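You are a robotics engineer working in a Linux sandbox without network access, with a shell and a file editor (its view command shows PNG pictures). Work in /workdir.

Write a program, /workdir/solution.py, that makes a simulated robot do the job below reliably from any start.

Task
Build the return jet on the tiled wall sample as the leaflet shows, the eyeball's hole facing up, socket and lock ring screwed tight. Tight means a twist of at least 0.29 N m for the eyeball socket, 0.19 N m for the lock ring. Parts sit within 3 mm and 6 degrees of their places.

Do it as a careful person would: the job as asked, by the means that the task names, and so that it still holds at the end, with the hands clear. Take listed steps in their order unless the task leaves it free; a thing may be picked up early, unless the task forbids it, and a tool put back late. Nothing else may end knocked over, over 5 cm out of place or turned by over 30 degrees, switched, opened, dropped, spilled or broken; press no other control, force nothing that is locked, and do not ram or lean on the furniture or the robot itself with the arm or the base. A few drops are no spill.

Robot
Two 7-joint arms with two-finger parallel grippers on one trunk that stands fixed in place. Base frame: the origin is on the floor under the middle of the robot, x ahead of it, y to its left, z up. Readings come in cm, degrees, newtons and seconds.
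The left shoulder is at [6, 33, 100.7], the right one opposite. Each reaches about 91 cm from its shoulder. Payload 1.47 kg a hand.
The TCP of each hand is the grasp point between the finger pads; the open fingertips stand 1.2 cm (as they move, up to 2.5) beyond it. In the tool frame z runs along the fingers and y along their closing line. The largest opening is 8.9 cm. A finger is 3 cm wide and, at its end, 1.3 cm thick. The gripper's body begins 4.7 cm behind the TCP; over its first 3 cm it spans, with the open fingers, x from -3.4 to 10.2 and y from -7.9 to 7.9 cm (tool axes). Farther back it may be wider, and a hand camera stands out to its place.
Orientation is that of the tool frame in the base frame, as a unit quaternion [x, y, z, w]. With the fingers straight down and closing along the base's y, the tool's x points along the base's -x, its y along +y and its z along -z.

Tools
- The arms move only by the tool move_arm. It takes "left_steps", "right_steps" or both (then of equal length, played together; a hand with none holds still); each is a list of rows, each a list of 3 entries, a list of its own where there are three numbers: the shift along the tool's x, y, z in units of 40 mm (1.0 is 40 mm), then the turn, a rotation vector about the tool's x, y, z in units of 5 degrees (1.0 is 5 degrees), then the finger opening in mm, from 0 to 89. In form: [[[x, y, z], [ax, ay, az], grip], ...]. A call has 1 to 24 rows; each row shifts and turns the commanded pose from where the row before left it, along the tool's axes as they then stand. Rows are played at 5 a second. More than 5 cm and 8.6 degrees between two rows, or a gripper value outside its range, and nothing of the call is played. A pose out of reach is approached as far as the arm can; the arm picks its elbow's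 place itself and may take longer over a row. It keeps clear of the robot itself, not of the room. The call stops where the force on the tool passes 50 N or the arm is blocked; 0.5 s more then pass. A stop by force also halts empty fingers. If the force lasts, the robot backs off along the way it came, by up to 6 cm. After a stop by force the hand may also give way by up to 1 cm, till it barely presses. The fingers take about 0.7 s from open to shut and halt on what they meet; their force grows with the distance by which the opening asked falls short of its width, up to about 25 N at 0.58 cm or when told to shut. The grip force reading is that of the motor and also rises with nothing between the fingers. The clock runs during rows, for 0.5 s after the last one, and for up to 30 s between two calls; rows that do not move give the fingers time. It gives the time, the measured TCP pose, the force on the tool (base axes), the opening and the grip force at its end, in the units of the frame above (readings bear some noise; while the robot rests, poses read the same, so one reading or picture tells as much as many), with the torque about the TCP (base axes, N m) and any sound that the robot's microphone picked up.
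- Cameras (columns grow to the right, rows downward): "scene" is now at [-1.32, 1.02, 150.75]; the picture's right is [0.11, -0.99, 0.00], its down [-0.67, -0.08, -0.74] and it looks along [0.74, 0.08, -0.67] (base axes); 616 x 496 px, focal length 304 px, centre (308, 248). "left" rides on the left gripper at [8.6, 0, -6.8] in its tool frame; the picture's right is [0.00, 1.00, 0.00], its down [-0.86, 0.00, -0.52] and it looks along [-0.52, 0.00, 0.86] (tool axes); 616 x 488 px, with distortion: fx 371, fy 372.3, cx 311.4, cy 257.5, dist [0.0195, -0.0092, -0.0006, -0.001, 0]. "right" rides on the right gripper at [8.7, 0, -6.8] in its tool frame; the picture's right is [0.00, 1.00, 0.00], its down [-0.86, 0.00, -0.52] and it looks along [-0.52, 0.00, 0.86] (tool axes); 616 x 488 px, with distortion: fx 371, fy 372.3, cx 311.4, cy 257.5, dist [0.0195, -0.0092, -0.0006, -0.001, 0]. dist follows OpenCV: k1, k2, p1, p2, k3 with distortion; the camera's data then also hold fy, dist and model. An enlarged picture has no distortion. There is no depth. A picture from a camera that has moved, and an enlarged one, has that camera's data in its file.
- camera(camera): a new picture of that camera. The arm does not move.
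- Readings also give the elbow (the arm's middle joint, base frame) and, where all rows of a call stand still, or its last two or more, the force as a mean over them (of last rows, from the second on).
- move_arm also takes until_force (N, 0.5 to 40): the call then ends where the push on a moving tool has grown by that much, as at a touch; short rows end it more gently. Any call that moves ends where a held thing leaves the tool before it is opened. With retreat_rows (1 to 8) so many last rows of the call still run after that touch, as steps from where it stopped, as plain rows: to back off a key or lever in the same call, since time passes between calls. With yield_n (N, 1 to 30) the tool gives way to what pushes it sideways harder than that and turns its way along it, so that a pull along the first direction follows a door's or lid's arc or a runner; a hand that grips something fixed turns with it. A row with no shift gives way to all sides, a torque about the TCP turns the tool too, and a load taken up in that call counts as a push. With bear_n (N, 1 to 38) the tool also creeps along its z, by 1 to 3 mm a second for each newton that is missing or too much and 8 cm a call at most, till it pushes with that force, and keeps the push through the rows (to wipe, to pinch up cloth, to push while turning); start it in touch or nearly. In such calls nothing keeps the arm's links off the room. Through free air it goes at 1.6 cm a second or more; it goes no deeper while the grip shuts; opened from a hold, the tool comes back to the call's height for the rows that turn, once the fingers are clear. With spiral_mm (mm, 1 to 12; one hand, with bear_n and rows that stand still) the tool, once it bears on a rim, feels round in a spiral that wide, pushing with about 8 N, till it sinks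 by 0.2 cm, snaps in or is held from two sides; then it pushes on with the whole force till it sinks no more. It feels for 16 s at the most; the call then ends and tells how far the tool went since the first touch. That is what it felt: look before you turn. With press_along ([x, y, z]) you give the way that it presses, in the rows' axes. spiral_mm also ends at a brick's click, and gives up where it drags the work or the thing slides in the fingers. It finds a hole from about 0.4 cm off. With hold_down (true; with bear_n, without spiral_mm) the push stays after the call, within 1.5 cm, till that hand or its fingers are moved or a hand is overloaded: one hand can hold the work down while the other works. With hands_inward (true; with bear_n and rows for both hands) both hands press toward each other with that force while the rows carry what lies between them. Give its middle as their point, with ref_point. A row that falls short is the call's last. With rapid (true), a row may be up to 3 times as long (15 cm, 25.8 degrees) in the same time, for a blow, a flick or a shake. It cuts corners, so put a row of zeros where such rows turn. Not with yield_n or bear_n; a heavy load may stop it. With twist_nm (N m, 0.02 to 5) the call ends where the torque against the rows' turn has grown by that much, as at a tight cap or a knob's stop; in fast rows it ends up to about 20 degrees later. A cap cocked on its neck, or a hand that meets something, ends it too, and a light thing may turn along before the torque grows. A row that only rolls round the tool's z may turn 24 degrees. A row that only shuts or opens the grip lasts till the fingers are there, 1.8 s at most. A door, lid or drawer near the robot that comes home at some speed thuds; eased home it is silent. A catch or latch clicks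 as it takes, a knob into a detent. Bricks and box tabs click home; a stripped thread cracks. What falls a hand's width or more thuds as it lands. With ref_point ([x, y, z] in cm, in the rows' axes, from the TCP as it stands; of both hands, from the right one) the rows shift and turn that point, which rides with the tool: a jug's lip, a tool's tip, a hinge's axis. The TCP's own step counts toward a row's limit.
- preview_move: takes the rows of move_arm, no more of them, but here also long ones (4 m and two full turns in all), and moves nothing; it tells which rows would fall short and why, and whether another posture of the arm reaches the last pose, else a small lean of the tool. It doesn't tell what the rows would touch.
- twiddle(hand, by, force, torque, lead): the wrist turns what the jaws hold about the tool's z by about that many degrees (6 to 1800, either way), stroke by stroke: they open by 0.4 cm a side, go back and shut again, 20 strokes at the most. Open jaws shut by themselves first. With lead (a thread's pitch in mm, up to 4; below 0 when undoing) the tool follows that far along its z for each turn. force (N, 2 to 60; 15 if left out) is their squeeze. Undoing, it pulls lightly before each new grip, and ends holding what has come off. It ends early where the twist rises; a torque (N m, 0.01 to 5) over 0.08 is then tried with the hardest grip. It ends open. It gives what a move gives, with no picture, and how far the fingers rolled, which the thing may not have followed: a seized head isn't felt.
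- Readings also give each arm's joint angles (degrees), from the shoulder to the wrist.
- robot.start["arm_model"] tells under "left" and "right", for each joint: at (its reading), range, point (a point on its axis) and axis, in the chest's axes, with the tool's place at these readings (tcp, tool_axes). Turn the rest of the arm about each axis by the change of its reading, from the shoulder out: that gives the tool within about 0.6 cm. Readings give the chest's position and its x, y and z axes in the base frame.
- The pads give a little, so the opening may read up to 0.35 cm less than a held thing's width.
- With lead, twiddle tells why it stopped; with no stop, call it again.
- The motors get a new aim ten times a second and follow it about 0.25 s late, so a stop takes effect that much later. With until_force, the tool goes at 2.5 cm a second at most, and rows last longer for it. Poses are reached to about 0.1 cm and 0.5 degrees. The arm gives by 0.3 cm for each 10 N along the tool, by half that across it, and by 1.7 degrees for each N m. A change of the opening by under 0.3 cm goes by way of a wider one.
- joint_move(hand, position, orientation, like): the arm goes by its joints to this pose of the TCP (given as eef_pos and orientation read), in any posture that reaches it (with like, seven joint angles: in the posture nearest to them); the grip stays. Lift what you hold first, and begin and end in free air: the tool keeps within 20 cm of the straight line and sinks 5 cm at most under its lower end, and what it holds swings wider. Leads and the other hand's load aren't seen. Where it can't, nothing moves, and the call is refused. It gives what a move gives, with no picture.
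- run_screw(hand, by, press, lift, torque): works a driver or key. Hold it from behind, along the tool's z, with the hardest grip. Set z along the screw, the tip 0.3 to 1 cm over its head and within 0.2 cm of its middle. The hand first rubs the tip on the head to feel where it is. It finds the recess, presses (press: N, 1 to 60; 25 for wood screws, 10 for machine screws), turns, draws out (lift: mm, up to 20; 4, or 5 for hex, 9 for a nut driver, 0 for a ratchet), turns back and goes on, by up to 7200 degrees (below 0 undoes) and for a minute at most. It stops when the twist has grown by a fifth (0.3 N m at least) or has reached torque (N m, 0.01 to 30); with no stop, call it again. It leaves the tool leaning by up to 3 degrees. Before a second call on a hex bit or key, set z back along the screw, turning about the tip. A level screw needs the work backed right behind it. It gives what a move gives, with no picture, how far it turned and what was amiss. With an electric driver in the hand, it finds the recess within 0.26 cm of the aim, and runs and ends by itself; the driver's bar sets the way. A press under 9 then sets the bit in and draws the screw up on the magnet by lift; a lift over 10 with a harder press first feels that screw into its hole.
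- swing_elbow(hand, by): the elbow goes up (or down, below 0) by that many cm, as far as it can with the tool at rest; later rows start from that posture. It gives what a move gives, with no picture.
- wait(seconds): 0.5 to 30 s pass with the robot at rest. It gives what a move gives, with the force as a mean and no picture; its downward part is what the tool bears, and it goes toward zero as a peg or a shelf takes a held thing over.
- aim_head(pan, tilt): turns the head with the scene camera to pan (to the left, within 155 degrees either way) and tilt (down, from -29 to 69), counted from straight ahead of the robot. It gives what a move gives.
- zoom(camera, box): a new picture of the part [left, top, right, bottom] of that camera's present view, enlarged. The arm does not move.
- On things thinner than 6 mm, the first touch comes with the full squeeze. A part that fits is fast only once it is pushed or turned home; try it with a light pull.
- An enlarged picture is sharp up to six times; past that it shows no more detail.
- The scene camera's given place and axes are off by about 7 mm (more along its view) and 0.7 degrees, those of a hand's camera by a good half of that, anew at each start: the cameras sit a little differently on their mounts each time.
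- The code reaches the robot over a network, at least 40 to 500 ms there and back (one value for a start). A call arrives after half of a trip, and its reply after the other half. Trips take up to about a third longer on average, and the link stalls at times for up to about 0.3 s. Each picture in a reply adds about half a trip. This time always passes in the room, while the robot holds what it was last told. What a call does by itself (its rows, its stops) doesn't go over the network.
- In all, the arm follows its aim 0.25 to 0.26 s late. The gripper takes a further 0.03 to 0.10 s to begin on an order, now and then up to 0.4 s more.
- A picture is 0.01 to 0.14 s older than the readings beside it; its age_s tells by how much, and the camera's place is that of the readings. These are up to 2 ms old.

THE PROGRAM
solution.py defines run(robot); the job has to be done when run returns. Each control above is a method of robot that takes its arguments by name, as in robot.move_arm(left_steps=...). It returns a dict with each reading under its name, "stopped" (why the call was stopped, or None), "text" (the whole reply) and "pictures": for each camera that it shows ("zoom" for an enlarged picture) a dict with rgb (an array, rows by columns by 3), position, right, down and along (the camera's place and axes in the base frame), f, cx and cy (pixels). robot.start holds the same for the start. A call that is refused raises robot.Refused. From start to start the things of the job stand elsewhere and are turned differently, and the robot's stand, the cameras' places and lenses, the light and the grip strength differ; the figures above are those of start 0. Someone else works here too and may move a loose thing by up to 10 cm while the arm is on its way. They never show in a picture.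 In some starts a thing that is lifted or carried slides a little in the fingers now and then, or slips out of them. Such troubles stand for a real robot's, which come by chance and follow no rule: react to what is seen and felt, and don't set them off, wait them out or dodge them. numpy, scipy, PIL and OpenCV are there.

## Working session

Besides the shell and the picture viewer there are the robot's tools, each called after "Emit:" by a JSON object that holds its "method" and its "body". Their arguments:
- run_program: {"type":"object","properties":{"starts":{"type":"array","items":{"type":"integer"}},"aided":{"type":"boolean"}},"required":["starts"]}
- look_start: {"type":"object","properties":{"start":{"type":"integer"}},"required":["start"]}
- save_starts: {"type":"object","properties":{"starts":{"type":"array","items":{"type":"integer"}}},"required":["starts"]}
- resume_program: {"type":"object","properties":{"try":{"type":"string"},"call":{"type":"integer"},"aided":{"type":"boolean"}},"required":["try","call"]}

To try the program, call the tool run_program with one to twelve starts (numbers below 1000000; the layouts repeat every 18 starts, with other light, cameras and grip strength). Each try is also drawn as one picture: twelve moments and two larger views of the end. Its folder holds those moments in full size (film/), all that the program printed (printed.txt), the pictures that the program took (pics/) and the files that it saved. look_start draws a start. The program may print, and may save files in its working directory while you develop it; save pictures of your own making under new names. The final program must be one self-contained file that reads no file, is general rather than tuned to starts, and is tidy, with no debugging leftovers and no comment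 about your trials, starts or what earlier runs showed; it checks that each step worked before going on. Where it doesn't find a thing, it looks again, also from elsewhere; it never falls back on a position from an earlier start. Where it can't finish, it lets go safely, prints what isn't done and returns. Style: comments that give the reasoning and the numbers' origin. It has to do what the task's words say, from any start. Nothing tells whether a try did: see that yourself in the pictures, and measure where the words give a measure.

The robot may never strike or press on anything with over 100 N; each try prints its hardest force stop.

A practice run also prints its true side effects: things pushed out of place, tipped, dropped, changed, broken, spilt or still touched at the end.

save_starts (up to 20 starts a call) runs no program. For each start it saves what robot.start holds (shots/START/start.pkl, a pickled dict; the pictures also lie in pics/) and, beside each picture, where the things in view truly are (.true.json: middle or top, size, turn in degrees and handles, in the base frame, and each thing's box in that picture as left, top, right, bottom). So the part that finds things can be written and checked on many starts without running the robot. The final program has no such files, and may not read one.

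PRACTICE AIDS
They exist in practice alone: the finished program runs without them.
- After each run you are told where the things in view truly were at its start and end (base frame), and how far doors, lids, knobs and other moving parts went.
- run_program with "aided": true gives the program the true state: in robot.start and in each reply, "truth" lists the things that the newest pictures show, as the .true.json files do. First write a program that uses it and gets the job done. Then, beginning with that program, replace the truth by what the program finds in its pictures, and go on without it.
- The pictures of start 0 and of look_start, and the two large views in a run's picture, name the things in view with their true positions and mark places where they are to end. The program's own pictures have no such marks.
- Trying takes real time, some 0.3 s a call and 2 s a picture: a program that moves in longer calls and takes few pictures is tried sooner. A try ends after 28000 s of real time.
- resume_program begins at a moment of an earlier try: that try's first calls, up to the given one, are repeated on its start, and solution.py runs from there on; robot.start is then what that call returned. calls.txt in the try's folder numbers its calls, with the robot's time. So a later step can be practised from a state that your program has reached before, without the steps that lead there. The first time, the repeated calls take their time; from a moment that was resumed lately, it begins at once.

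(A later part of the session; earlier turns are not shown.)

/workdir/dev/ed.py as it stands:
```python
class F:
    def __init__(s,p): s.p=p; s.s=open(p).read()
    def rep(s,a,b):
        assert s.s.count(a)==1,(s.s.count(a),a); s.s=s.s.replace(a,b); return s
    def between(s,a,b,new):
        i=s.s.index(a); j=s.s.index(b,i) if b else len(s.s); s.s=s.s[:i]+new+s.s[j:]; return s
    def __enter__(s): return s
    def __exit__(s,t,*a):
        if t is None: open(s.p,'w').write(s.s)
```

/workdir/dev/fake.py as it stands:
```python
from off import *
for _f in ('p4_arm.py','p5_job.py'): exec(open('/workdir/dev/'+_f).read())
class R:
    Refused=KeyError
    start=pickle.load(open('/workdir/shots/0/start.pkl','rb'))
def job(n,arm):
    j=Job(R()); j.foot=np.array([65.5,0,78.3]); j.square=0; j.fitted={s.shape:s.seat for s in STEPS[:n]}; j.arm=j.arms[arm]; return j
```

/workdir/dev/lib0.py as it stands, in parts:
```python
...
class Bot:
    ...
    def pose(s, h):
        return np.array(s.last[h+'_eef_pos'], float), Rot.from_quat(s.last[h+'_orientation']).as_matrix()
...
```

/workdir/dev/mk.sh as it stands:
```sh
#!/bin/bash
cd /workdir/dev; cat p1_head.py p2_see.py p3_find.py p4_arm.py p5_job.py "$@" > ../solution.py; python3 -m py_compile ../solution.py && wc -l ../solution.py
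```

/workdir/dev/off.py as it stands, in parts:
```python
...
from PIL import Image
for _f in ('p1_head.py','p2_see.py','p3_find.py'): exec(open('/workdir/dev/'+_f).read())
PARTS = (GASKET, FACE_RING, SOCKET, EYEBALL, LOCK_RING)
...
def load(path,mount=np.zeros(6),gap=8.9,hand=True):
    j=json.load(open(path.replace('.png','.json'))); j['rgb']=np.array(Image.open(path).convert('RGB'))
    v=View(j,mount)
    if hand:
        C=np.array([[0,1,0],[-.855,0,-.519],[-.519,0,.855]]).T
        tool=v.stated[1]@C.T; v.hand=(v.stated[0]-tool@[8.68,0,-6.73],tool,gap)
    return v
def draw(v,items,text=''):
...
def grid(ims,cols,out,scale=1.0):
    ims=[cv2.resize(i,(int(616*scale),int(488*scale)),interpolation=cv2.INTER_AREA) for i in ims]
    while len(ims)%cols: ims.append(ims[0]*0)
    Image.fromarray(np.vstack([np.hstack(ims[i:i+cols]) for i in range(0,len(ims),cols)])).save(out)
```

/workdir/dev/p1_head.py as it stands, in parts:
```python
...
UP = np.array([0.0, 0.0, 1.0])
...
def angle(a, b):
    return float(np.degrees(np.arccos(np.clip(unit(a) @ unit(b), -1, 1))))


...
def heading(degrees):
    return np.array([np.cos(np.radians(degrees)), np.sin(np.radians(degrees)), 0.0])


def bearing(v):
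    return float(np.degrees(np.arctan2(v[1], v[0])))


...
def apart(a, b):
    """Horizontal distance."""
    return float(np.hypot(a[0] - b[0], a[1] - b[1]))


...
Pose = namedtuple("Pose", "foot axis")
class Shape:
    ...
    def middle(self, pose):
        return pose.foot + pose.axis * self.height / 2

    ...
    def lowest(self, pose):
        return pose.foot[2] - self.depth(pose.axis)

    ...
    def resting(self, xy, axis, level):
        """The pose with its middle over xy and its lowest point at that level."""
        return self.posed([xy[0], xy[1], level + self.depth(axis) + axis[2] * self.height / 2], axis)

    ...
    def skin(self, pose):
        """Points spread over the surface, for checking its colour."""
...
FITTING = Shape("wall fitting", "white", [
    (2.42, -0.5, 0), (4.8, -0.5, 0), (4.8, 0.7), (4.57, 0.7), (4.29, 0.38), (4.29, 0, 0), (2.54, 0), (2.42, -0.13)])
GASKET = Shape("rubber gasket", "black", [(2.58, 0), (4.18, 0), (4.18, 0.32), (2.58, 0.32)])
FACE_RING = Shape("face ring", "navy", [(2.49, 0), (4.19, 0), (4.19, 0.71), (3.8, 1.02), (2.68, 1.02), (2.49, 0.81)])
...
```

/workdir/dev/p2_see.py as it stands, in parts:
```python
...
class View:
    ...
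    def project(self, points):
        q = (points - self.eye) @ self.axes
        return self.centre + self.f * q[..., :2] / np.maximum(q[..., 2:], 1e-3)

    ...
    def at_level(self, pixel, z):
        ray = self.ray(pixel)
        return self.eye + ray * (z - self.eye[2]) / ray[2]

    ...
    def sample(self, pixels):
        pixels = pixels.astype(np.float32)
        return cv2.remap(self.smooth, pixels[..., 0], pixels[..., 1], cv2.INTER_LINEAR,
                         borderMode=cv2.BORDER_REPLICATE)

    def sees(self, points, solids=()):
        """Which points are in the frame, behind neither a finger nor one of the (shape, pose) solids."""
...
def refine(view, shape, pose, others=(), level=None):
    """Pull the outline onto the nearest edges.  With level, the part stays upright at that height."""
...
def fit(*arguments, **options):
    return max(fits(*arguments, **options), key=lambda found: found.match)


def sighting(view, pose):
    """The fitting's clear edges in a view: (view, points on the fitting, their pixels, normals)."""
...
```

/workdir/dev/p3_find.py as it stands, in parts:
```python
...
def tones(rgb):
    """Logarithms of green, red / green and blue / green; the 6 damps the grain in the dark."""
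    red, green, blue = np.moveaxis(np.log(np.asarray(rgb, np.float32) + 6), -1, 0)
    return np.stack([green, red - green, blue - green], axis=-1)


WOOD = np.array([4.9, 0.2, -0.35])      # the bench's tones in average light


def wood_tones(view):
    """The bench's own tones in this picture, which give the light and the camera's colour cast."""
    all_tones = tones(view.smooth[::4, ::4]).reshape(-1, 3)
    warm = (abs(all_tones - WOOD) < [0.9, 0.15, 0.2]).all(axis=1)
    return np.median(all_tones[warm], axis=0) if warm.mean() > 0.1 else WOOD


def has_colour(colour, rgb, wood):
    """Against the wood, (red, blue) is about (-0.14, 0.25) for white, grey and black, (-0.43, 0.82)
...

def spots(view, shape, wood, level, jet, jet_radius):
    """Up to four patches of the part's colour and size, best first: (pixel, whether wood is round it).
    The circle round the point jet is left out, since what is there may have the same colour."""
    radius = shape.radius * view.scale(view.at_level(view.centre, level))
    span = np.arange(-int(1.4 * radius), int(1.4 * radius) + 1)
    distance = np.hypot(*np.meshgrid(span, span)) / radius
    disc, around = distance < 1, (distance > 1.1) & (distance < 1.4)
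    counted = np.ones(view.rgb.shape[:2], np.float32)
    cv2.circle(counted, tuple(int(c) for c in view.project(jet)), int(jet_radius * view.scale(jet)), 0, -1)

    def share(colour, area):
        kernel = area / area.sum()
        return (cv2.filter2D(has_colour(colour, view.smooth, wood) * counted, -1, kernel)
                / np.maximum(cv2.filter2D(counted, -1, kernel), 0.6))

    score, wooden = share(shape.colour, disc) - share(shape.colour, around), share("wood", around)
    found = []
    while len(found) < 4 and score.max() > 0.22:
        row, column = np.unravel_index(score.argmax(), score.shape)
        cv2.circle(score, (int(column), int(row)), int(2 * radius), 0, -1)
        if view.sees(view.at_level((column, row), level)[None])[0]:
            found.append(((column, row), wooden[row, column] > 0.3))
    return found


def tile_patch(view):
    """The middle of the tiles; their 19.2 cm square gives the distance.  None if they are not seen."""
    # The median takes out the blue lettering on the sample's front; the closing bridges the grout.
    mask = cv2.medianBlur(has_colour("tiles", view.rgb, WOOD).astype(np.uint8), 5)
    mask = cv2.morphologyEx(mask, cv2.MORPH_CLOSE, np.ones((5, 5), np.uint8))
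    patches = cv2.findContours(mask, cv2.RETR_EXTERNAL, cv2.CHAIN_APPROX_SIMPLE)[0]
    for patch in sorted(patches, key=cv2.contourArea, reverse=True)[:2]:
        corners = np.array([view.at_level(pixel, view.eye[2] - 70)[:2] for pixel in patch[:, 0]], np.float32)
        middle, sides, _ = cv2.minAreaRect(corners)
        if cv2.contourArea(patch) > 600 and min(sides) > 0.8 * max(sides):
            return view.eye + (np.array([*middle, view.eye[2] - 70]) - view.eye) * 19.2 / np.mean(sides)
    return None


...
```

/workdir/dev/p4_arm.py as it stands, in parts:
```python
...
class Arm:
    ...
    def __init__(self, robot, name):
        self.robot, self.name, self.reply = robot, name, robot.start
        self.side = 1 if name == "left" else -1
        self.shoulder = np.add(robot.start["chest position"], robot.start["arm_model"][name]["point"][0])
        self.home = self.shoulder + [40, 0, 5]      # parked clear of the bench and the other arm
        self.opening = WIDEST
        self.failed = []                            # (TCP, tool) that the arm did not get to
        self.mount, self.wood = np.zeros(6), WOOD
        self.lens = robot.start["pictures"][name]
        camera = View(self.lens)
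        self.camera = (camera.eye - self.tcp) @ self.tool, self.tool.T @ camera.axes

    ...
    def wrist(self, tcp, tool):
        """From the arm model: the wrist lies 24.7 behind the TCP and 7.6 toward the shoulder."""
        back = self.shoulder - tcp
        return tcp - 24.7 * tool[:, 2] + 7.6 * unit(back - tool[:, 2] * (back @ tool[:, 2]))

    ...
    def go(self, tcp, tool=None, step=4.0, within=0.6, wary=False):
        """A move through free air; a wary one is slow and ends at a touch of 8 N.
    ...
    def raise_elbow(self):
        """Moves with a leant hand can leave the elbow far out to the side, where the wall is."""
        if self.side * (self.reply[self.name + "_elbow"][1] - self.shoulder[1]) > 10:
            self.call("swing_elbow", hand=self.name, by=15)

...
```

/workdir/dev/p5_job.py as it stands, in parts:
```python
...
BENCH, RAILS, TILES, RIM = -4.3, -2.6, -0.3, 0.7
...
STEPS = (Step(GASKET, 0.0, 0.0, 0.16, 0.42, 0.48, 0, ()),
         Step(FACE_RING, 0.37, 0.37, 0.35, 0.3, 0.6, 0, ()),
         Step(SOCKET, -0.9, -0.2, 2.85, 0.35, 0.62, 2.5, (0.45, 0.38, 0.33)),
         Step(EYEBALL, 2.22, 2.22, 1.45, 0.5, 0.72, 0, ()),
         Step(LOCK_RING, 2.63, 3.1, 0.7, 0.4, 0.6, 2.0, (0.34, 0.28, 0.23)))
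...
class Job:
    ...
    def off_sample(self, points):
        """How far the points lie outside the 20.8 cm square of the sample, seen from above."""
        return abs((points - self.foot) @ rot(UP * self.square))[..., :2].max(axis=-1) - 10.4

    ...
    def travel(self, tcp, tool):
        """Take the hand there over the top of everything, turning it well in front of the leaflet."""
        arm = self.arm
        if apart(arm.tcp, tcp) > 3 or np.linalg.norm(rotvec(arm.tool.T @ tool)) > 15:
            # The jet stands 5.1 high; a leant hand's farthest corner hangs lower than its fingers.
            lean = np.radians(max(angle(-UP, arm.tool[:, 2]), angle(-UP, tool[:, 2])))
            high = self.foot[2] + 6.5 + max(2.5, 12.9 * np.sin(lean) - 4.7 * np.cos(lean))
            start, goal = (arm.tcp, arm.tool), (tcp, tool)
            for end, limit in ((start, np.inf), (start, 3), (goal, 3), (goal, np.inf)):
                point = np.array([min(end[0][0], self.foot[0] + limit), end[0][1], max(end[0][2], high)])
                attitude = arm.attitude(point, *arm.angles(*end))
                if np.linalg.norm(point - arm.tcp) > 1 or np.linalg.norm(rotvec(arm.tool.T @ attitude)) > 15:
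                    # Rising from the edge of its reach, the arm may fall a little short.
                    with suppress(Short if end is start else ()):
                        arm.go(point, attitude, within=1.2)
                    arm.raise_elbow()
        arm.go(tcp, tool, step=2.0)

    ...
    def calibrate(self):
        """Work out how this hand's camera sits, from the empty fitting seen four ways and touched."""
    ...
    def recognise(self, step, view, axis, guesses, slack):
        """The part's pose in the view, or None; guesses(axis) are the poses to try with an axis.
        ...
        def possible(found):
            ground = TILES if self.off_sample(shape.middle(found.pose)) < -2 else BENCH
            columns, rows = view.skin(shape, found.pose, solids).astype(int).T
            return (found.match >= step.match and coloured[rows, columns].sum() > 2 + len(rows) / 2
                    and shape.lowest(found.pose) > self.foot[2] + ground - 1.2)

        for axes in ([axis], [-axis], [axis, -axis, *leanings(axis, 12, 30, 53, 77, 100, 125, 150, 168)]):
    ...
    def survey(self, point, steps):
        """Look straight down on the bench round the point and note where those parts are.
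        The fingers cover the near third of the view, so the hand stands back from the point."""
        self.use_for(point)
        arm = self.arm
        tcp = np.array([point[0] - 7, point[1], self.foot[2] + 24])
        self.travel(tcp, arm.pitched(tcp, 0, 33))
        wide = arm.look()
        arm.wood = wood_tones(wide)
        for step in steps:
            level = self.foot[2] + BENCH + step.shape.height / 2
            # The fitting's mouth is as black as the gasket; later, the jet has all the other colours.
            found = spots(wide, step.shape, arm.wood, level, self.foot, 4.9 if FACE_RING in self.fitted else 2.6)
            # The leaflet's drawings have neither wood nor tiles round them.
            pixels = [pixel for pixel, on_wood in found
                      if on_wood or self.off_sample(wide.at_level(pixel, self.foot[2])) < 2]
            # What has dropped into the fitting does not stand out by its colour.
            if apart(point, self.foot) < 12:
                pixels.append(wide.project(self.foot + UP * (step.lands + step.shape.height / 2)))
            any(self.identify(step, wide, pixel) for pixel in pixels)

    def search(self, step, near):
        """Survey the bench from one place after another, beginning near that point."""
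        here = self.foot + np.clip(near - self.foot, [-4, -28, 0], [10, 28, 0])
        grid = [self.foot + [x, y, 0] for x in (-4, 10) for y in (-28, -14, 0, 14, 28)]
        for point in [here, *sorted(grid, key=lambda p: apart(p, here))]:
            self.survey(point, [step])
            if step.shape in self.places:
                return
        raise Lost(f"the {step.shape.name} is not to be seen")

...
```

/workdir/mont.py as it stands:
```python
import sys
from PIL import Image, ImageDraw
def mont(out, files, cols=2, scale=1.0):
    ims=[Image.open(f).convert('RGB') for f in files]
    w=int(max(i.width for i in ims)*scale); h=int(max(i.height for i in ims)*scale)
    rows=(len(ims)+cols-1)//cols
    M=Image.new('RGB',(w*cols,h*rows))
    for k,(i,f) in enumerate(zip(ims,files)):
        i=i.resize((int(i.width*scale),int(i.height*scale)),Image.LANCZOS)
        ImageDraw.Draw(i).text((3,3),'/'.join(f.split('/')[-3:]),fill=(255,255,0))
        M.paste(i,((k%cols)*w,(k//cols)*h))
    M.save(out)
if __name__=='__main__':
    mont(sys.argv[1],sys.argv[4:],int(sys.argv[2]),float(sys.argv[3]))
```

```bash
cd /workdir/dev; cat > t21.py <<'E'
from fake import *
W=pickle.load(open('woods.pkl','rb'))
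def est(view,p,d):
    T=tones(view.smooth[::4,::4]).reshape(-1,3); w=T[:,1]-T[:,2]
    return np.median(T[w>np.percentile(w,p)-d],axis=0)
V=[load('/workdir/shots/%s/pics/000_%s.png'%(s,c),hand=False) for s,c,_ in W]
for p,d in((95,0.12),(97,0.12),(97,0.15)):
    E=np.array([est(v,p,d)-w[2] for v,w in zip(V,W)])
    for cam in ('left','right','scene'):
        k=[w[1]==cam for w in W]; print(p,d,cam,E[k].mean(0),abs(E[k]).max(0))
j=job(0,0)
for f in ('034','093','107'):
    v=load('/workdir/runs/052_start89/pics/%s_zoom.png'%f); j.arm.wood=np.array([4.68,0.13,-0.32])
    xy=v.at_level(v.centre,74.2)
    F0=fits; got=[]
    def fits(*a,**k):
        r=F0(*a,**k); got.extend(r); return r
    under=[(v.at_level(v.centre,z+.16),z) for z in (74,75.7)]
    p=j.recognise(STEPS[0],v,UP,lambda ax:[GASKET.resting(xy,ax,z) for xy,z in under],3.0)
    fits=F0
    print(f,p and (GASKET.middle(p),angle(p.axis,UP)),[(round(g.match,2),round(g.merit),round(angle(g.pose.axis,UP))) for g in got])
E
python3 t21.py
```

```text
95 0.12 left [ 0.024 -0.001  0.004] [0.201 0.012 0.016]
95 0.12 right [-0.    -0.001  0.004] [0.026 0.004 0.007]
95 0.12 scene [ 0.079 -0.003  0.002] [0.25  0.011 0.012]
97 0.12 left [-0.067  0.08   0.021] [0.97  0.903 0.215]
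97 0.12 right [-0.    -0.001  0.003] [0.026 0.004 0.007]
97 0.12 scene [ 0.082 -0.003  0.001] [0.255 0.011 0.013]
97 0.15 left [-0.042  0.051  0.014] [0.966 0.898 0.215]
97 0.15 right [-0.001 -0.001  0.004] [0.026 0.005 0.007]
97 0.15 scene [ 0.076 -0.004  0.002] [0.247 0.011 0.012]
034 None []
093 None []
107 None []
```

```bash
cd /workdir/dev; ./mk.sh dbg.py; python3 - <<'E'
from fake import *
S=[]
for f in glob.glob('/workdir/runs/0[45]*/pics/00[1-9]_scene.png')+glob.glob('/workdir/shots/*/pics/000_scene.png'):
    v=load(f,hand=False); T=tones(v.smooth[::4,::4]).reshape(-1,3); w=T[:,1]-T[:,2]
    S.append(('runs' in f,(w>np.percentile(w,96)-0.12).mean()))
S=np.array(S); print(np.percentile(S[S[:,0]==1,1],[0,5,50,100]),np.percentile(S[S[:,0]==0,1],[0,5,50,100]))
E
```

```text
1536 ../solution.py
[0.089 0.093 0.112 0.151] [0.069 0.074 0.098 0.17 ]
```

Emit:
{"method": "run_program", "body": {"starts": [87,89,94], "aided": true}}

```text
start 87: the program ran to its end; ended at 596 s after 280 calls; force stops 0; side effects: none; picture: runs/057_start87/film.png
truly, at the start (base frame, cm): rubber gasket middle [57.5, 19.3, 75.9], turned -92.0 degrees; face ring middle [76.8, 20.8, 74.5], turned -84.0 degrees; jet eyeball middle [67.0, -15.5, 75.4], turned -114.0 degrees; eyeball socket middle [56.8, -18.4, 76.2], turned -96.0 degrees; lock ring middle [73.6, -24.2, 75.1], turned -97.0 degrees; gasket rest middle [57.5, 19.3, 74.8], turned -92.0 degrees; tiled wall sample middle [65.5, 0.0, 76.5], turned -90.0 degrees
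truly, at the end (base frame, cm): rubber gasket middle [65.5, -0.1, 78.5], turned -106.0 degrees; face ring middle [65.5, 0.0, 79.2], turned -105.0 degrees; jet eyeball middle [65.5, 0.0, 81.9], turned -104.0 degrees; eyeball socket middle [65.5, 0.0, 79.6], turned 53.0 degrees; lock ring middle [65.5, 0.0, 82.0], turned 176.0 degrees; gasket rest middle [57.5, 19.4, 74.8], turned -92.0 degrees
Looking again: the rubber gasket is not where it was.
The rubber gasket is in place.
The face ring is in place.
The eyeball socket is in place and holds 0.45 N m.
The jet eyeball is in place.
The lock ring is in place and holds 0.34 N m.
The eyeball's hole faces up, 1.7 degrees off.

start 89: the program ran to its end; ended at 629 s after 242 calls; force stops 0; side effects: none; picture: runs/057_start89/film.png
truly, at the start (base frame, cm): rubber gasket middle [61.4, 23.4, 75.9], turned -95.0 degrees; face ring middle [74.7, 21.4, 74.5], turned -110.0 degrees; jet eyeball middle [67.3, -17.4, 75.4], turned -107.0 degrees; eyeball socket middle [53.7, -21.9, 76.2], turned -96.0 degrees; lock ring middle [71.4, -28.2, 75.1], turned -106.0 degrees; gasket rest middle [61.4, 23.4, 74.8], turned -95.0 degrees; tiled wall sample middle [65.5, 0.0, 76.5], turned -90.0 degrees
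truly, at the end (base frame, cm): rubber gasket middle [65.4, -0.1, 78.5], turned -114.0 degrees; face ring middle [65.4, -0.1, 79.2], turned -128.0 degrees; jet eyeball middle [65.4, 0.0, 81.9], turned -99.0 degrees; eyeball socket middle [65.4, 0.0, 79.6], turned 57.0 degrees; lock ring middle [65.4, 0.0, 82.0], turned -108.0 degrees; gasket rest middle [61.4, 23.4, 74.8], turned -95.0 degrees
The rubber gasket is in place.
The face ring is in place.
The eyeball socket is in place and holds 0.45 N m.
The jet eyeball is in place.
The lock ring is in place and holds 0.34 N m.
The eyeball's hole faces up, 0.6 degrees off.

start 94: the program ran to its end; ended at 685 s after 312 calls; force stops 0; side effects: none; picture: runs/057_start94/film.png
truly, at the start (base frame, cm): rubber gasket middle [62.6, 25.8, 75.9], turned -92.0 degrees; face ring middle [75.6, 23.6, 74.5], turned -96.0 degrees; jet eyeball middle [72.7, -18.3, 75.4], turned -77.0 degrees; eyeball socket middle [60.4, -18.3, 76.2], turned -127.0 degrees; lock ring middle [89.8, -14.6, 75.1], turned -92.0 degrees; gasket rest middle [62.6, 25.8, 74.8], turned -92.0 degrees; tiled wall sample middle [65.5, 0.0, 76.5], turned -90.0 degrees
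truly, at the end (base frame, cm): rubber gasket middle [65.5, -0.1, 78.5], turned -112.0 degrees; face ring middle [65.5, -0.1, 79.2], turned -100.0 degrees; jet eyeball middle [65.5, 0.0, 82.0], turned -64.0 degrees; eyeball socket middle [65.5, 0.0, 79.6], turned 16.0 degrees; lock ring middle [65.5, 0.0, 82.0], turned -105.0 degrees; gasket rest middle [62.6, 25.9, 74.8], turned -92.0 degrees
The rubber gasket is in place.
Looking again: a move stopped in row 6 (left hand): the held thing left the tool.
The face ring is in place.
The eyeball socket is in place and holds 0.45 N m.
Looking again: the jet eyeball is not where it was.
The jet eyeball is in place.
The lock ring is in place and holds 0.34 N m.
The eyeball's hole faces up, 0.8 degrees off.
```

```bash
cd /workdir/dev; cat >> fake.py <<'E'
def remount(run,nums):
    foot=np.array([65.5,0,78.3]); S=[]
    for n in nums:
        v=load('/workdir/runs/%s/pics/%s_zoom.png'%(run,n))
        f=fit(v,FITTING,[Pose(foot+s,UP) for s in product((-1,0,1),(-1,0,1),(-.6,0,.6))],0.9); S.append(sighting(v,f.pose))
    return calibrate(S,foot,True)
E
cat > t22.py <<'E'
from fake import *
run='052_start89'
m,foot,e=remount(run,('013','017','021','026')); print(m,foot,e)
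j=job(0,0); j.foot=foot; ims=[]
for w,z in (('033','034'),('092','093'),('106','107'),('110','111')):
    wide=load('/workdir/runs/%s/pics/%s_zoom.png'%(run,w),m); v=load('/workdir/runs/%s/pics/%s_zoom.png'%(run,z),m)
    j.arm.wood=wood_tones(wide)
    sp=spots(wide,GASKET,j.arm.wood,74.2,foot,2.6); print([(wide.at_level(p,74.2)[:2].round(),o) for p,o in sp])
    for px in [p for p,o in sp if o][:1]:
        under=[(wide.at_level(px,z+.16),z) for z in (74,75.7)]
        p=j.recognise(STEPS[0],v,UP,lambda ax:[GASKET.resting(xy,ax,z) for xy,z in under],3.0)
        if p:
            f=refine(v,GASKET,p); print(z,GASKET.middle(p),angle(p.axis,UP),f.match,f.merit); ims.append(draw(v,[(GASKET,p)]))
if ims: grid(ims,2,'/tmp/m1.png')
E
python3 t22.py
```

```text
[0.385 0.051 0.491 0.003 0.366 0.073] [65.436 -0.022 78.299] 0.007178688125961945
[(array([ 46., -31.]), np.True_), (array([ 44., -15.]), np.False_)]
034 [ 47.271 -31.204  84.249] 72.68441642064451 0.55 18.0
[(array([ 45., -25.]), np.False_), (array([ 42., -10.]), np.False_), (array([ 46., -17.]), np.True_)]
[(array([ 45., -25.]), np.False_), (array([ 42., -10.]), np.False_), (array([ 46., -17.]), np.True_)]
[(array([ 45., -25.]), np.False_), (array([ 42., -10.]), np.False_), (array([ 46., -17.]), np.True_)]
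111 [ 44.619 -13.956  77.536] 75.52974073281945 0.5490196078431373 38.00000000000001
```

```bash
cd /workdir; ls runs/052_start89/film; sed -n '60,175p' runs/052_start89/calls.txt | awk '{printf "%s:%s:%s ", $1,$2,$4}'
```

```text
00_0s.png
01_20s.png
02_61s.png
03_88s.png
04_116s.png
05_180s.png
06_234s.png
07_327s.png
08_407s.png
09_506s.png
10_776s.png
11_825s.png
60:127.7:move_arm 61:128.2:zoom 62:132.0:move_arm 63:134.0:move_arm 64:134.5:zoom 65:136.1:move_arm 66:136.5:zoom 67:138.9:move_arm 68:140.1:move_arm 69:140.6:zoom 70:143.3:move_arm 71:144.5:move_arm 72:145.0:zoom 73:145.8:zoom 74:154.3:move_arm 75:156.3:move_arm 76:156.8:zoom 77:160.3:move_arm 78:161.9:move_arm 79:166.5:move_arm 80:167.7:move_arm 81:168.2:zoom 82:171.4:move_arm 83:172.8:move_arm 84:173.2:zoom 85:174.1:zoom 86:179.4:move_arm 87:179.9:zoom 88:180.8:zoom 89:189.0:move_arm 90:191.0:move_arm 91:191.4:zoom 92:194.8:move_arm 93:196.4:move_arm 94:201.7:move_arm 95:202.9:move_arm 96:204.2:swing_elbow 97:205.5:joint_move 98:206.8:joint_move 99:208.1:joint_move 100:209.3:joint_move 101:212.5:move_arm 102:214.5:move_arm 103:214.9:zoom 104:217.5:move_arm 105:218.6:move_arm 106:219.1:zoom 107:220.0:zoom 108:224.4:move_arm 109:224.9:zoom 110:225.7:zoom 111:233.8:move_arm 112:235.8:move_arm 113:236.2:zoom 114:239.8:move_arm 115:241.4:move_arm 116:246.2:move_arm 117:247.3:move_arm 118:247.8:zoom 119:250.5:move_arm 120:251.7:move_arm 121:253.0:move_arm 122:254.2:move_arm 123:256.3:move_arm 124:257.5:move_arm 125:258.8:move_arm 126:260.0:move_arm 127:262.1:move_arm 128:263.4:move_arm 129:265.1:move_arm 130:266.2:move_arm 131:268.4:move_arm 132:269.6:move_arm 133:271.2:move_arm 134:272.8:swing_elbow 135:274.0:move_arm 136:275.5:swing_elbow 137:277.4:joint_move 138:279.3:joint_move 139:281.2:joint_move 140:283.2:joint_move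 141:285.6:move_arm 142:286.8:move_arm 143:287.2:zoom 144:289.8:move_arm 145:291.0:move_arm 146:291.4:zoom 147:293.1:move_arm 148:293.6:zoom 149:294.5:zoom 150:299.2:move_arm 151:300.4:move_arm 152:300.9:zoom 153:303.9:move_arm 154:305.9:move_arm 155:306.4:zoom 156:309.1:move_arm 157:310.2:move_arm 158:310.7:zoom 159:311.5:zoom 160:315.6:move_arm 161:316.8:move_arm 162:320.0:move_arm 163:321.8:move_arm 164:322.3:zoom 165:324.2:move_arm 166:326.9:move_arm 167:328.2:move_arm 168:329.9:move_arm 169:331.9:move_arm 170:334.6:move_arm 171:335.1:zoom 172:338.3:move_arm 173:340.7:move_arm 174:342.1:move_arm 175:343.4:move_arm 
```

View /workdir/runs/052_start89/film.png

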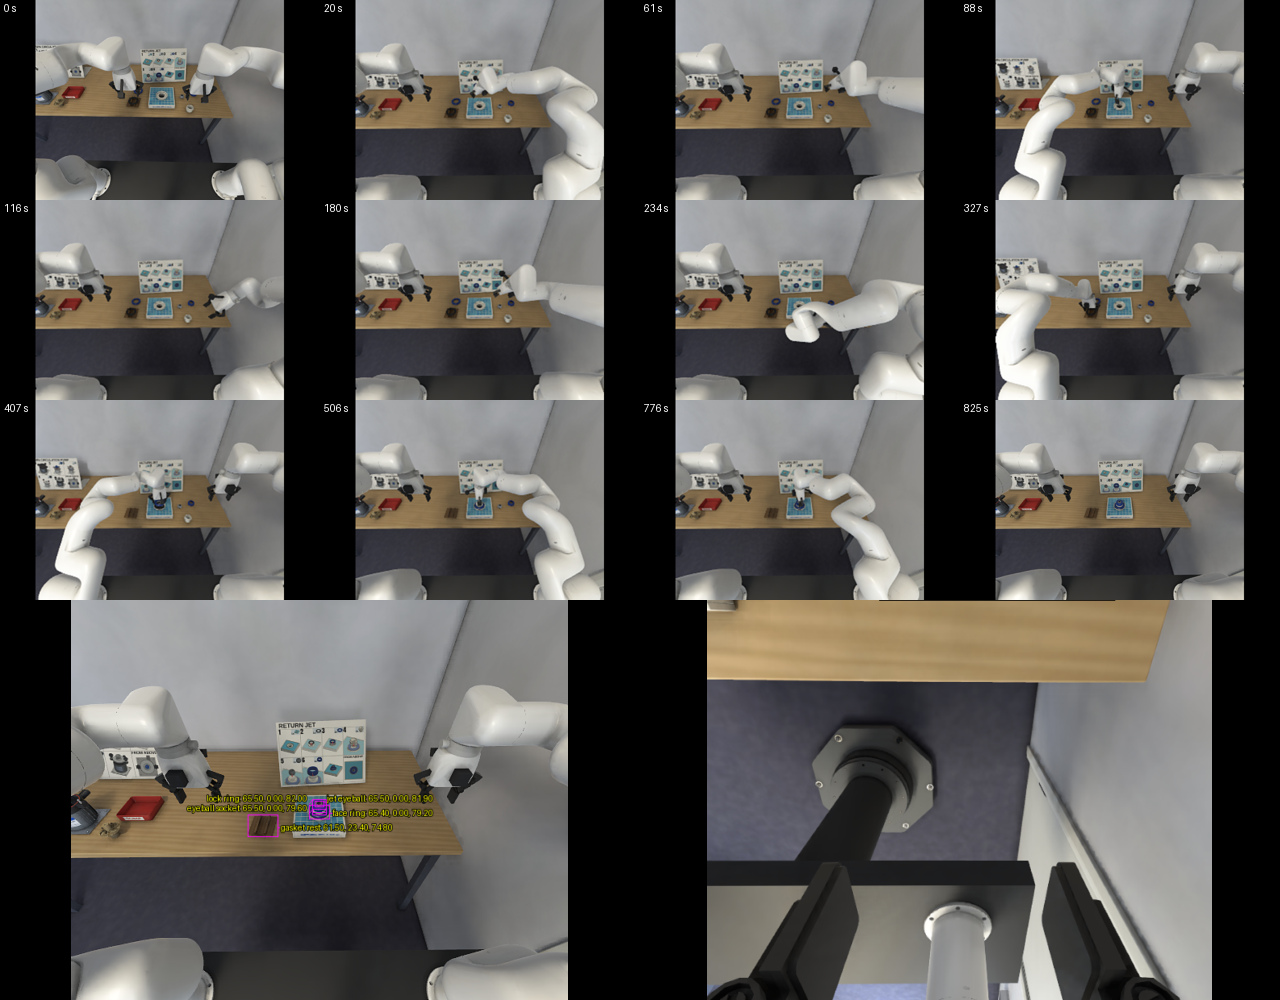

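```bash
cd /workdir/dev; cat > t23.py <<'E'
import pickle,numpy as np,re,glob
from scipy.spatial.transform import Rotation as R
np.set_printoptions(suppress=True,precision=1,linewidth=200)
S=pickle.load(open('/workdir/shots/0/start.pkl','rb'))
def fk(q,arm):
    M=S['arm_model'][arm]; T=np.eye(4); pts=[]
    for k in range(7):
        r=R.from_rotvec(np.array(M['axis'][k])*np.radians(q[k]-M['at'][k])).as_matrix(); p=np.array(M['point'][k])
        pts.append(T[:3,:3]@p+T[:3,3]+S['chest position'])
        A=np.eye(4); A[:3,:3]=r; A[:3,3]=p-r@p; T=T@A
    return T[:3,:3]@np.array(M['tcp'])+T[:3,3]+S['chest position'],pts
O={'left':[],'right':[]}
for f in glob.glob('/workdir/runs/0[45][0-9]*/log.txt'):
    for l in open(f):
        m=re.search(r'(approach|find_fitting).* (left|right) \[(.*)\]',l)
        if m:
            q=np.array(m.group(3).split(),float); arm=m.group(2); tcp,p=fk(q,arm); d=(p[5]-p[0])[:2]; d/=np.linalg.norm(d); e=p[3]-p[0]
            o=(1 if arm=='left' else -1)*(d[0]*e[1]-d[1]*e[0]); O[arm].append(o)
            if o>13 and arm=='right': print(f.split('/')[3],l[:60].strip(),q,tcp,p[3],round(o))
for a in O: print(a,len(O[a]),np.percentile(O[a],[0,5,25,50,75,90,95,99,100]))
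E
python3 t23.py | tail -20
```

```text
040_start500002 211  353.7 approach eyeball socket right [-37.  53.  64. 12 [-37.  53.  64. 120.  48.   5.  64.] [59.6 -5.3 81.6] [ 28.6 -44.1 116.5] 17
left 317 [-23.4  -1.1   0.2   0.8   3.3   4.6   5.5  16.7  17.9]
right 400 [-26.2  -3.7  -1.9   0.4   0.9   1.9   2.7   5.5  17.3]
```

```bash
cd /workdir; grep -n -B14 -A26 "TROUBLE" runs/057_start87/log.txt | cut -c1-170 | head -60; F=$(ls runs/052_start87/pics/*zoom.png | sed -n '16,27p'); python3 mont.py /tmp/m1.png 4 0.62 $F
```

```text
28-  39   63.8       fit wall fitting n27 0.95 mid [65.53 -0.28 79.07] foot z 78.72 tilt 0.4 
29-  42   70.5       fit wall fitting n27 0.95 mid [65.65  0.37 79.09] foot z 78.74 tilt 0.5 
30-  45   75.5       fit wall fitting n3 0.93 mid [65.57  0.04 78.59] foot z 78.24 tilt 0.2 
31-  46   79.4     stop move_arm stopped in row 14 (left hand): the force on the tool changed by as much as was asked; the commanded pose now l
32-  46   79.4     mount [-0.03 -0.39  0.21  0.37 -0.06  0.2 ] foot [65.58  0.05 78.3 ] square 91
33-  46   79.4 survey  left 
34-  51   84.0       fit face ring n1 0.89 mid [76.93 20.93 74.49] foot z 73.98 tilt 0.3 TRUE [76.8, 20.8, 74.5] z[74.0, 75.1] tilt 0
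35-  51   84.0       fit face ring n1 0.81 mid [76.95 20.93 74.17] foot z 74.68 tilt 179.4 TRUE [76.8, 20.8, 74.5] z[74.0, 75.1] tilt 0
36-  51   84.0 === install rubber gasket
37-  51   84.0 approach rubber gasket left [ 12.  -9.  -0. 131.  -0.  25.   0.]
38-  53   88.1     grip [ 46.98 -31.33  83.31] roll -90 lean 40.0 room 0.99
39-  56   93.1       low rubber gasket n1 0.01
40-  56   93.1       low rubber gasket n1 0.01
41-  56   93.1       fit rubber gasket n82 0.98 mid [ 48.4  -30.37  76.01] foot z 76.01 tilt 86.7 TRUE [57.5, 19.3, 75.9] z[75.7, 76.1] tilt 0
42:  56   93.1 !! TROUBLE the rubber gasket is not where it was ([6.3, -15.1, -5.4, 117.8, -1.5, 77.6, 1.4], [7.3, 2.4, -24.0, 129.2, 41.5, 69.7, -131.5])
43-  56   93.1 recover rubber gasket right 
44-  57   96.6 find_fitting  right [   7.    2.  -24.  129.   42.   70. -131.]
45-  60  102.8       fit wall fitting n1 0.91 mid [65.52 -0.01 78.65] foot z 78.30 tilt 0.0 
46-  60  102.8 search rubber gasket right 
47-  60  102.8 survey  right 
48-  63  106.3 survey  right 
49-  65  107.5 survey  right 
50-  68  110.6 survey  right 
51-  71  113.9 survey  right 
52-  74  116.8 survey  right 
53-  78  119.8       fit rubber gasket n2 0.79 mid [57.5  19.39 75.76] foot z 75.60 tilt 1.3 TRUE [57.5, 19.3, 75.9] z[75.7, 76.1] tilt 0
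54-  78  119.8       fit rubber gasket n2 0.79 mid [57.5  19.39 75.77] foot z 75.93 tilt 178.8 TRUE [57.5, 19.3, 75.9] z[75.7, 76.1] tilt 0
55-  78  119.8 approach rubber gasket right [ 55.   1. -21. 120.   1.  26.  -1.]
56-  80  124.9     grip [57.52 19.33 76.87] roll -10 lean 0.0 room 1.01
57-  83  128.6       fit rubber gasket n1 0.69 mid [57.56 19.39 75.87] foot z 75.71 tilt 0.6 TRUE [57.5, 19.3, 75.9] z[75.7, 76.1] tilt 0
58-  83  128.6       fit rubber gasket n1 0.69 mid [57.56 19.4  75.87] foot z 76.03 tilt 179.4 TRUE [57.5, 19.3, 75.9] z[75.7, 76.1] tilt 0
59-  83  128.6 pick rubber gasket left 
60-  83  128.6     grip [57.59 19.39 76.87] roll -10 lean 0.0 room 1.07
61-  88  134.8     reached [0.01 0.   0.02]
62-  91  138.8       fit rubber gasket n1 0.71 mid [57.63 19.45 80.26] foot z 80.10 tilt 1.8 TRUE [57.6, 19.4, 80.3] z[80.0, 80.6] tilt 2
63-  91  138.8     held [ 0.   -0.06  1.19] skew 1.6 gap 8.33
64-  91  138.8 insert rubber gasket left 
65-  96  145.3       fit rubber gasket n1 0.70 mid [65.42  0.05 82.64] foot z 82.48 tilt 0.4 TRUE [65.4, 0.0, 82.7] z[82.4, 82.9] tilt 0
66-  96  145.3     held [-0.02 -0.1   1.16] skew 1.5 gap 8.33
67-  96  145.3       fit wall fitting n1 0.89 mid [65.57  0.06 78.65] foot z 78.30 tilt 0.0 
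68- 103  151.4       fit rubber gasket n1 0.72 mid [65.61  0.   80.46] foot z 80.30 tilt 0.5 TRUE [65.6, 0.0, 80.5] z[80.2, 80.7] tilt 0
```

View /tmp/m1.png

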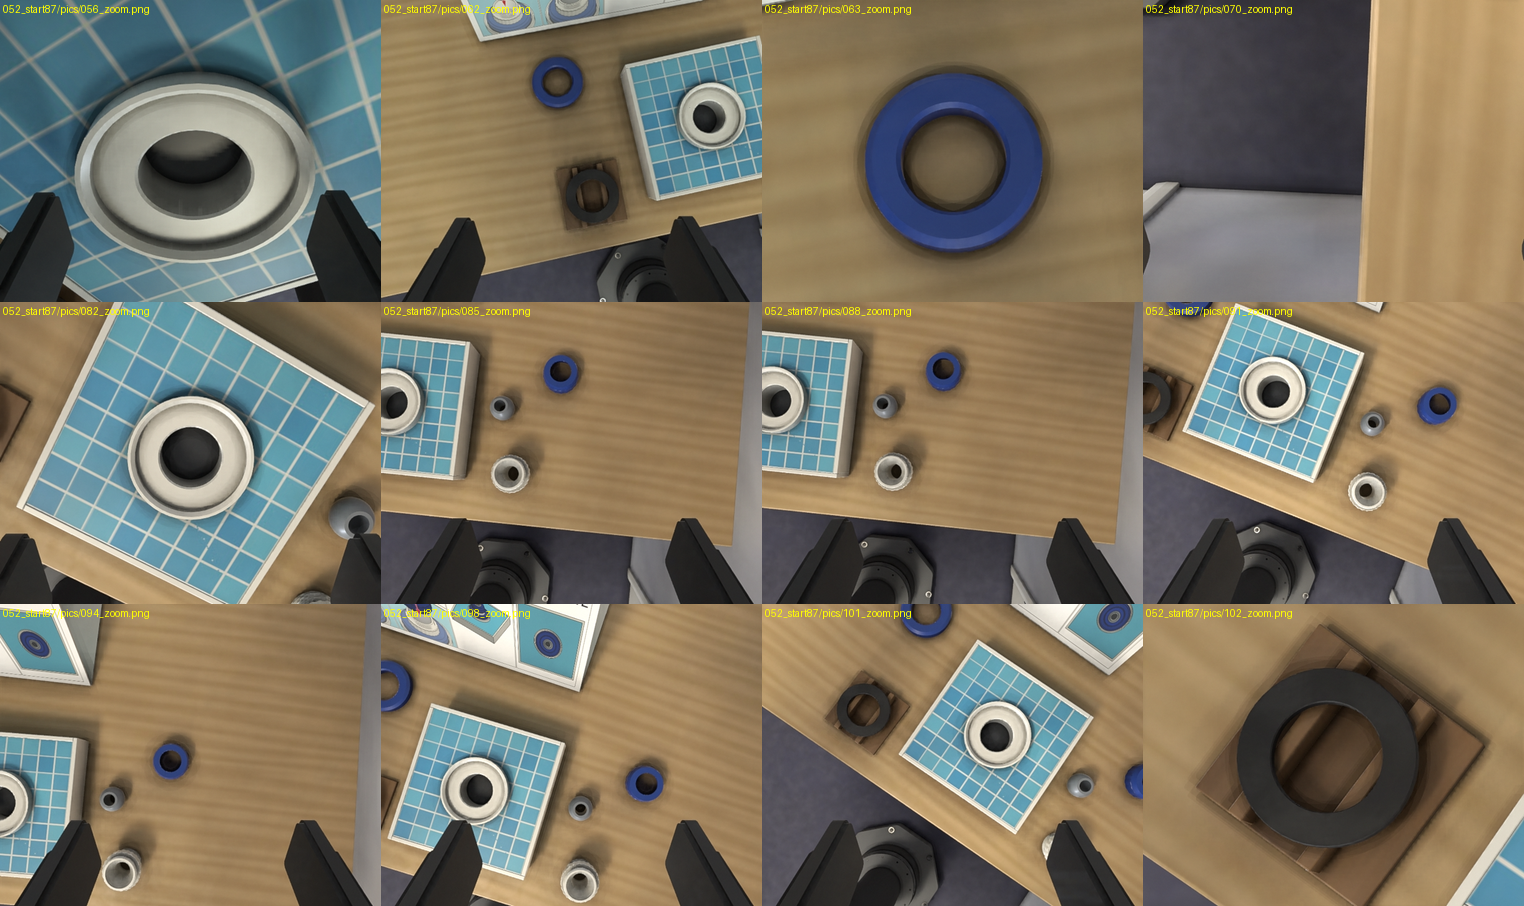

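```bash
cd /workdir/dev; cp p3_find.py bak/p3_052.py; cp p4_arm.py bak/p4_052.py; cp p5_job.py bak/p5_052.py; python3 - <<'E'
from ed import F
with F('p3_find.py') as f:
    f.rep('''WOOD = np.array([4.9, 0.2, -0.35])      # the bench's tones in average light


def wood_tones(view):
    """The bench's own tones in this picture, which give the light and the camera's colour cast."""
    all_tones = tones(view.smooth[::4, ::4]).reshape(-1, 3)
    warm = (abs(all_tones - WOOD) < [0.9, 0.15, 0.2]).all(axis=1)
    return np.median(all_tones[warm], axis=0) if warm.mean() > 0.1 else WOOD
''','''def wood_tones(view, percent):
    """The bench's tones, which give the light and the camera's colour cast.  It is the warmest thing that
    fills that much of the picture; its grain spans 0.1 of warmth, and white is 0.4 cooler."""
    all_tones = tones(view.smooth[::4, ::4]).reshape(-1, 3)
    warmth = all_tones[:, 1] - all_tones[:, 2]
    return np.median(all_tones[warmth > np.percentile(warmth, 100 - percent) - 0.12], axis=0)
''')
    f.rep('''def spots(view, shape, wood, level, jet, jet_radius):
    """Up to four patches of the part's colour and size, best first: (pixel, whether wood is round it).
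''','''def bench_mask(view, wood):
    """The bench with all that is on it.  The floor beyond its edge is as dark as the gasket."""
    mask = cv2.erode(has_colour("wood", view.smooth, wood).astype(np.uint8), np.ones((7, 7), np.uint8))
    return cv2.fillConvexPoly(mask, cv2.convexHull(cv2.findNonZero(mask)), 1) if mask.any() else mask


def spots(view, shape, wood, level, jet, jet_radius):
    """Up to four patches of the part's colour and size on the bench, best first: (pixel, whether wood is round it).
''')
    f.rep('''    score, wooden = share(shape.colour, disc) - share(shape.colour, around), share("wood", around)
    found = []
''','''    score = (share(shape.colour, disc) - share(shape.colour, around)) * bench_mask(view, wood)
    wooden, found = share("wood", around), []
''')
    f.rep('has_colour("tiles", view.rgb, WOOD)','has_colour("tiles", view.rgb, wood_tones(view, 5))')
with F('p4_arm.py') as f:
    f.rep('''        self.mount, self.wood = np.zeros(6), WOOD
''','''        self.mount = np.zeros(6)                    # see View
        self.wood = None                            # the bench's tones in this camera
''')
    f.rep('''        """Moves with a leant hand can leave the elbow far out to the side, where the wall is."""
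        if self.side * (self.reply[self.name + "_elbow"][1] - self.shoulder[1]) > 10:
''','''        """Moves with a leant hand can leave the elbow out to the side, where it would meet the wall.
        With an upright hand it keeps within 6 of the upright plane through shoulder and wrist."""
        outward = self.side * heading(bearing(self.wrist(self.tcp, self.tool) - self.shoulder) + 90)
        if (self.reply[self.name + "_elbow"] - self.shoulder) @ outward > 7:
''')
with F('p5_job.py') as f:
    f.rep('''                        arm.go(point, attitude, within=1.2)
                    arm.raise_elbow()
''','''                        arm.go(point, attitude, within=1.2)
                arm.raise_elbow()
''')
    f.rep('''            ground = TILES if self.off_sample(shape.middle(found.pose)) < -2 else BENCH
            columns, rows = view.skin(shape, found.pose, solids).astype(int).T
            return (found.match >= step.match and coloured[rows, columns].sum() > 2 + len(rows) / 2
                    and shape.lowest(found.pose) > self.foot[2] + ground - 1.2)
''','''            middle = shape.middle(found.pose)
            # Seen edge-on, a flat ring is a mere line and would match any straight edge.
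            if shape in (GASKET, FACE_RING) and abs(angle(view.eye - middle, found.pose.axis) - 90) < 20:
                return False
            # It lies on the bench or the tiles, or at most on another loose part or on top of the jet.
            off = self.off_sample(middle)
            low, high = TILES if off < -2 else BENCH, 5.5 if off < shape.radius else BENCH + 3
            columns, rows = view.skin(shape, found.pose, solids).astype(int).T
            return (found.match >= step.match and coloured[rows, columns].sum() > 2 + len(rows) / 2
                    and low - 1.2 < shape.lowest(found.pose) - self.foot[2] < high)
''')
    f.rep("arm.wood = wood_tones(wide)","arm.wood = wood_tones(wide, 15)")
    f.rep('''        """Survey the bench from one place after another, beginning near that point."""
''','''        """Survey the bench from one place after another, beginning near that point.  If the part has
        twice not been where it seemed, something there may look like it, so the order is turned round."""
''')
    f.rep('''        for point in [here, *sorted(grid, key=lambda p: apart(p, here))]:
''','''        points = [here, *sorted(grid, key=lambda p: apart(p, here))]
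        for point in points[::-1] if len(self.misses) > 1 else points:
''')
E
cat > t24.py <<'E'
from fake import *
# all wide survey views in the runs
res=[]
for f in sorted(glob.glob('/workdir/runs/0[45]*/pics/*zoom.json')):
    J=json.load(open(f))
    if J['f']<400 and J['along'][2]<-0.98 and J['position'][2]>105:
        v=load(f.replace('.json','.png')); w=wood_tones(v,15); b=bench_mask(v,w)
        X,Y=np.meshgrid(np.arange(36,95,1.),np.arange(-52,60,1.)); P=np.c_[X.ravel(),Y.ravel(),74+0*X.ravel()]; P=P[v.sees(P)]; px=v.project(P).astype(int); inside=b[px[:,1],px[:,0]]>0
        on=(P[:,0]>51)&(P[:,0]<85); off=P[:,0]<47
        T=tones(v.sample(v.project(P[on])[None])[0]); ww=T[:,1]-T[:,2]; tw=np.median(T[ww>np.percentile(ww,70)-0.1],axis=0)
        res.append((f[14:-10],inside[on].mean(),inside[off].mean() if off.any() else 0,*(w-tw),has_colour('wood',v.smooth,w).mean()))
A=np.array([r[1:] for r in res]); print(len(A)); print('min',A.min(0),'\nmax',A.max(0),'\np5',np.percentile(A,5,axis=0))
for r in sorted(res,key=lambda r:r[1])[:4]+sorted(res,key=lambda r:-r[2])[:4]: print(r[0],np.round(r[1:],2))
bad=0;n=0;E=[]
for f in glob.glob('/workdir/runs/0[45]*/pics/00[1-9]_scene.png')+glob.glob('/workdir/shots/*/pics/000_scene.png'):
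    p=tile_patch(load(f,hand=False)); n+=1
    if p is None: bad+=1; print('none',f) if 'runs' in f else 0
    else: E.append(np.r_['runs' in f,p-[65.5,0,78]])
E=np.array(E); print(n,bad,abs(E[E[:,0]==1]).max(0),np.percentile(abs(E[E[:,0]==0]),[90,99],axis=0))
E
python3 t24.py
```

```text
163
min [ 0.998  0.    -0.085 -0.004 -0.007  0.452] 
max [1.    0.    0.041 0.007 0.002 0.742] 
p5 [ 0.999  0.    -0.012 -0.002 -0.005  0.496]
050_start1/pics/030 [ 1.    0.    0.    0.   -0.    0.58]
052_start85/pics/183 [ 1.    0.    0.01 -0.    0.    0.51]
052_start85/pics/158 [ 1.    0.    0.03 -0.    0.    0.49]
052_start85/pics/139 [1.   0.   0.01 0.   0.   0.51]
045_start36/pics/031 [ 1.    0.    0.01 -0.    0.    0.6 ]
045_start36/pics/064 [ 1.    0.    0.02 -0.   -0.    0.62]
045_start36/pics/246 [ 1.    0.   -0.01  0.   -0.    0.53]
045_start500002/pics/030 [ 1.    0.    0.01 -0.   -0.    0.64]
197 0 [1.    2.499 2.168 2.667] [[0.    1.365 1.183 1.666]
 [0.    1.979 1.922 2.48 ]]
```

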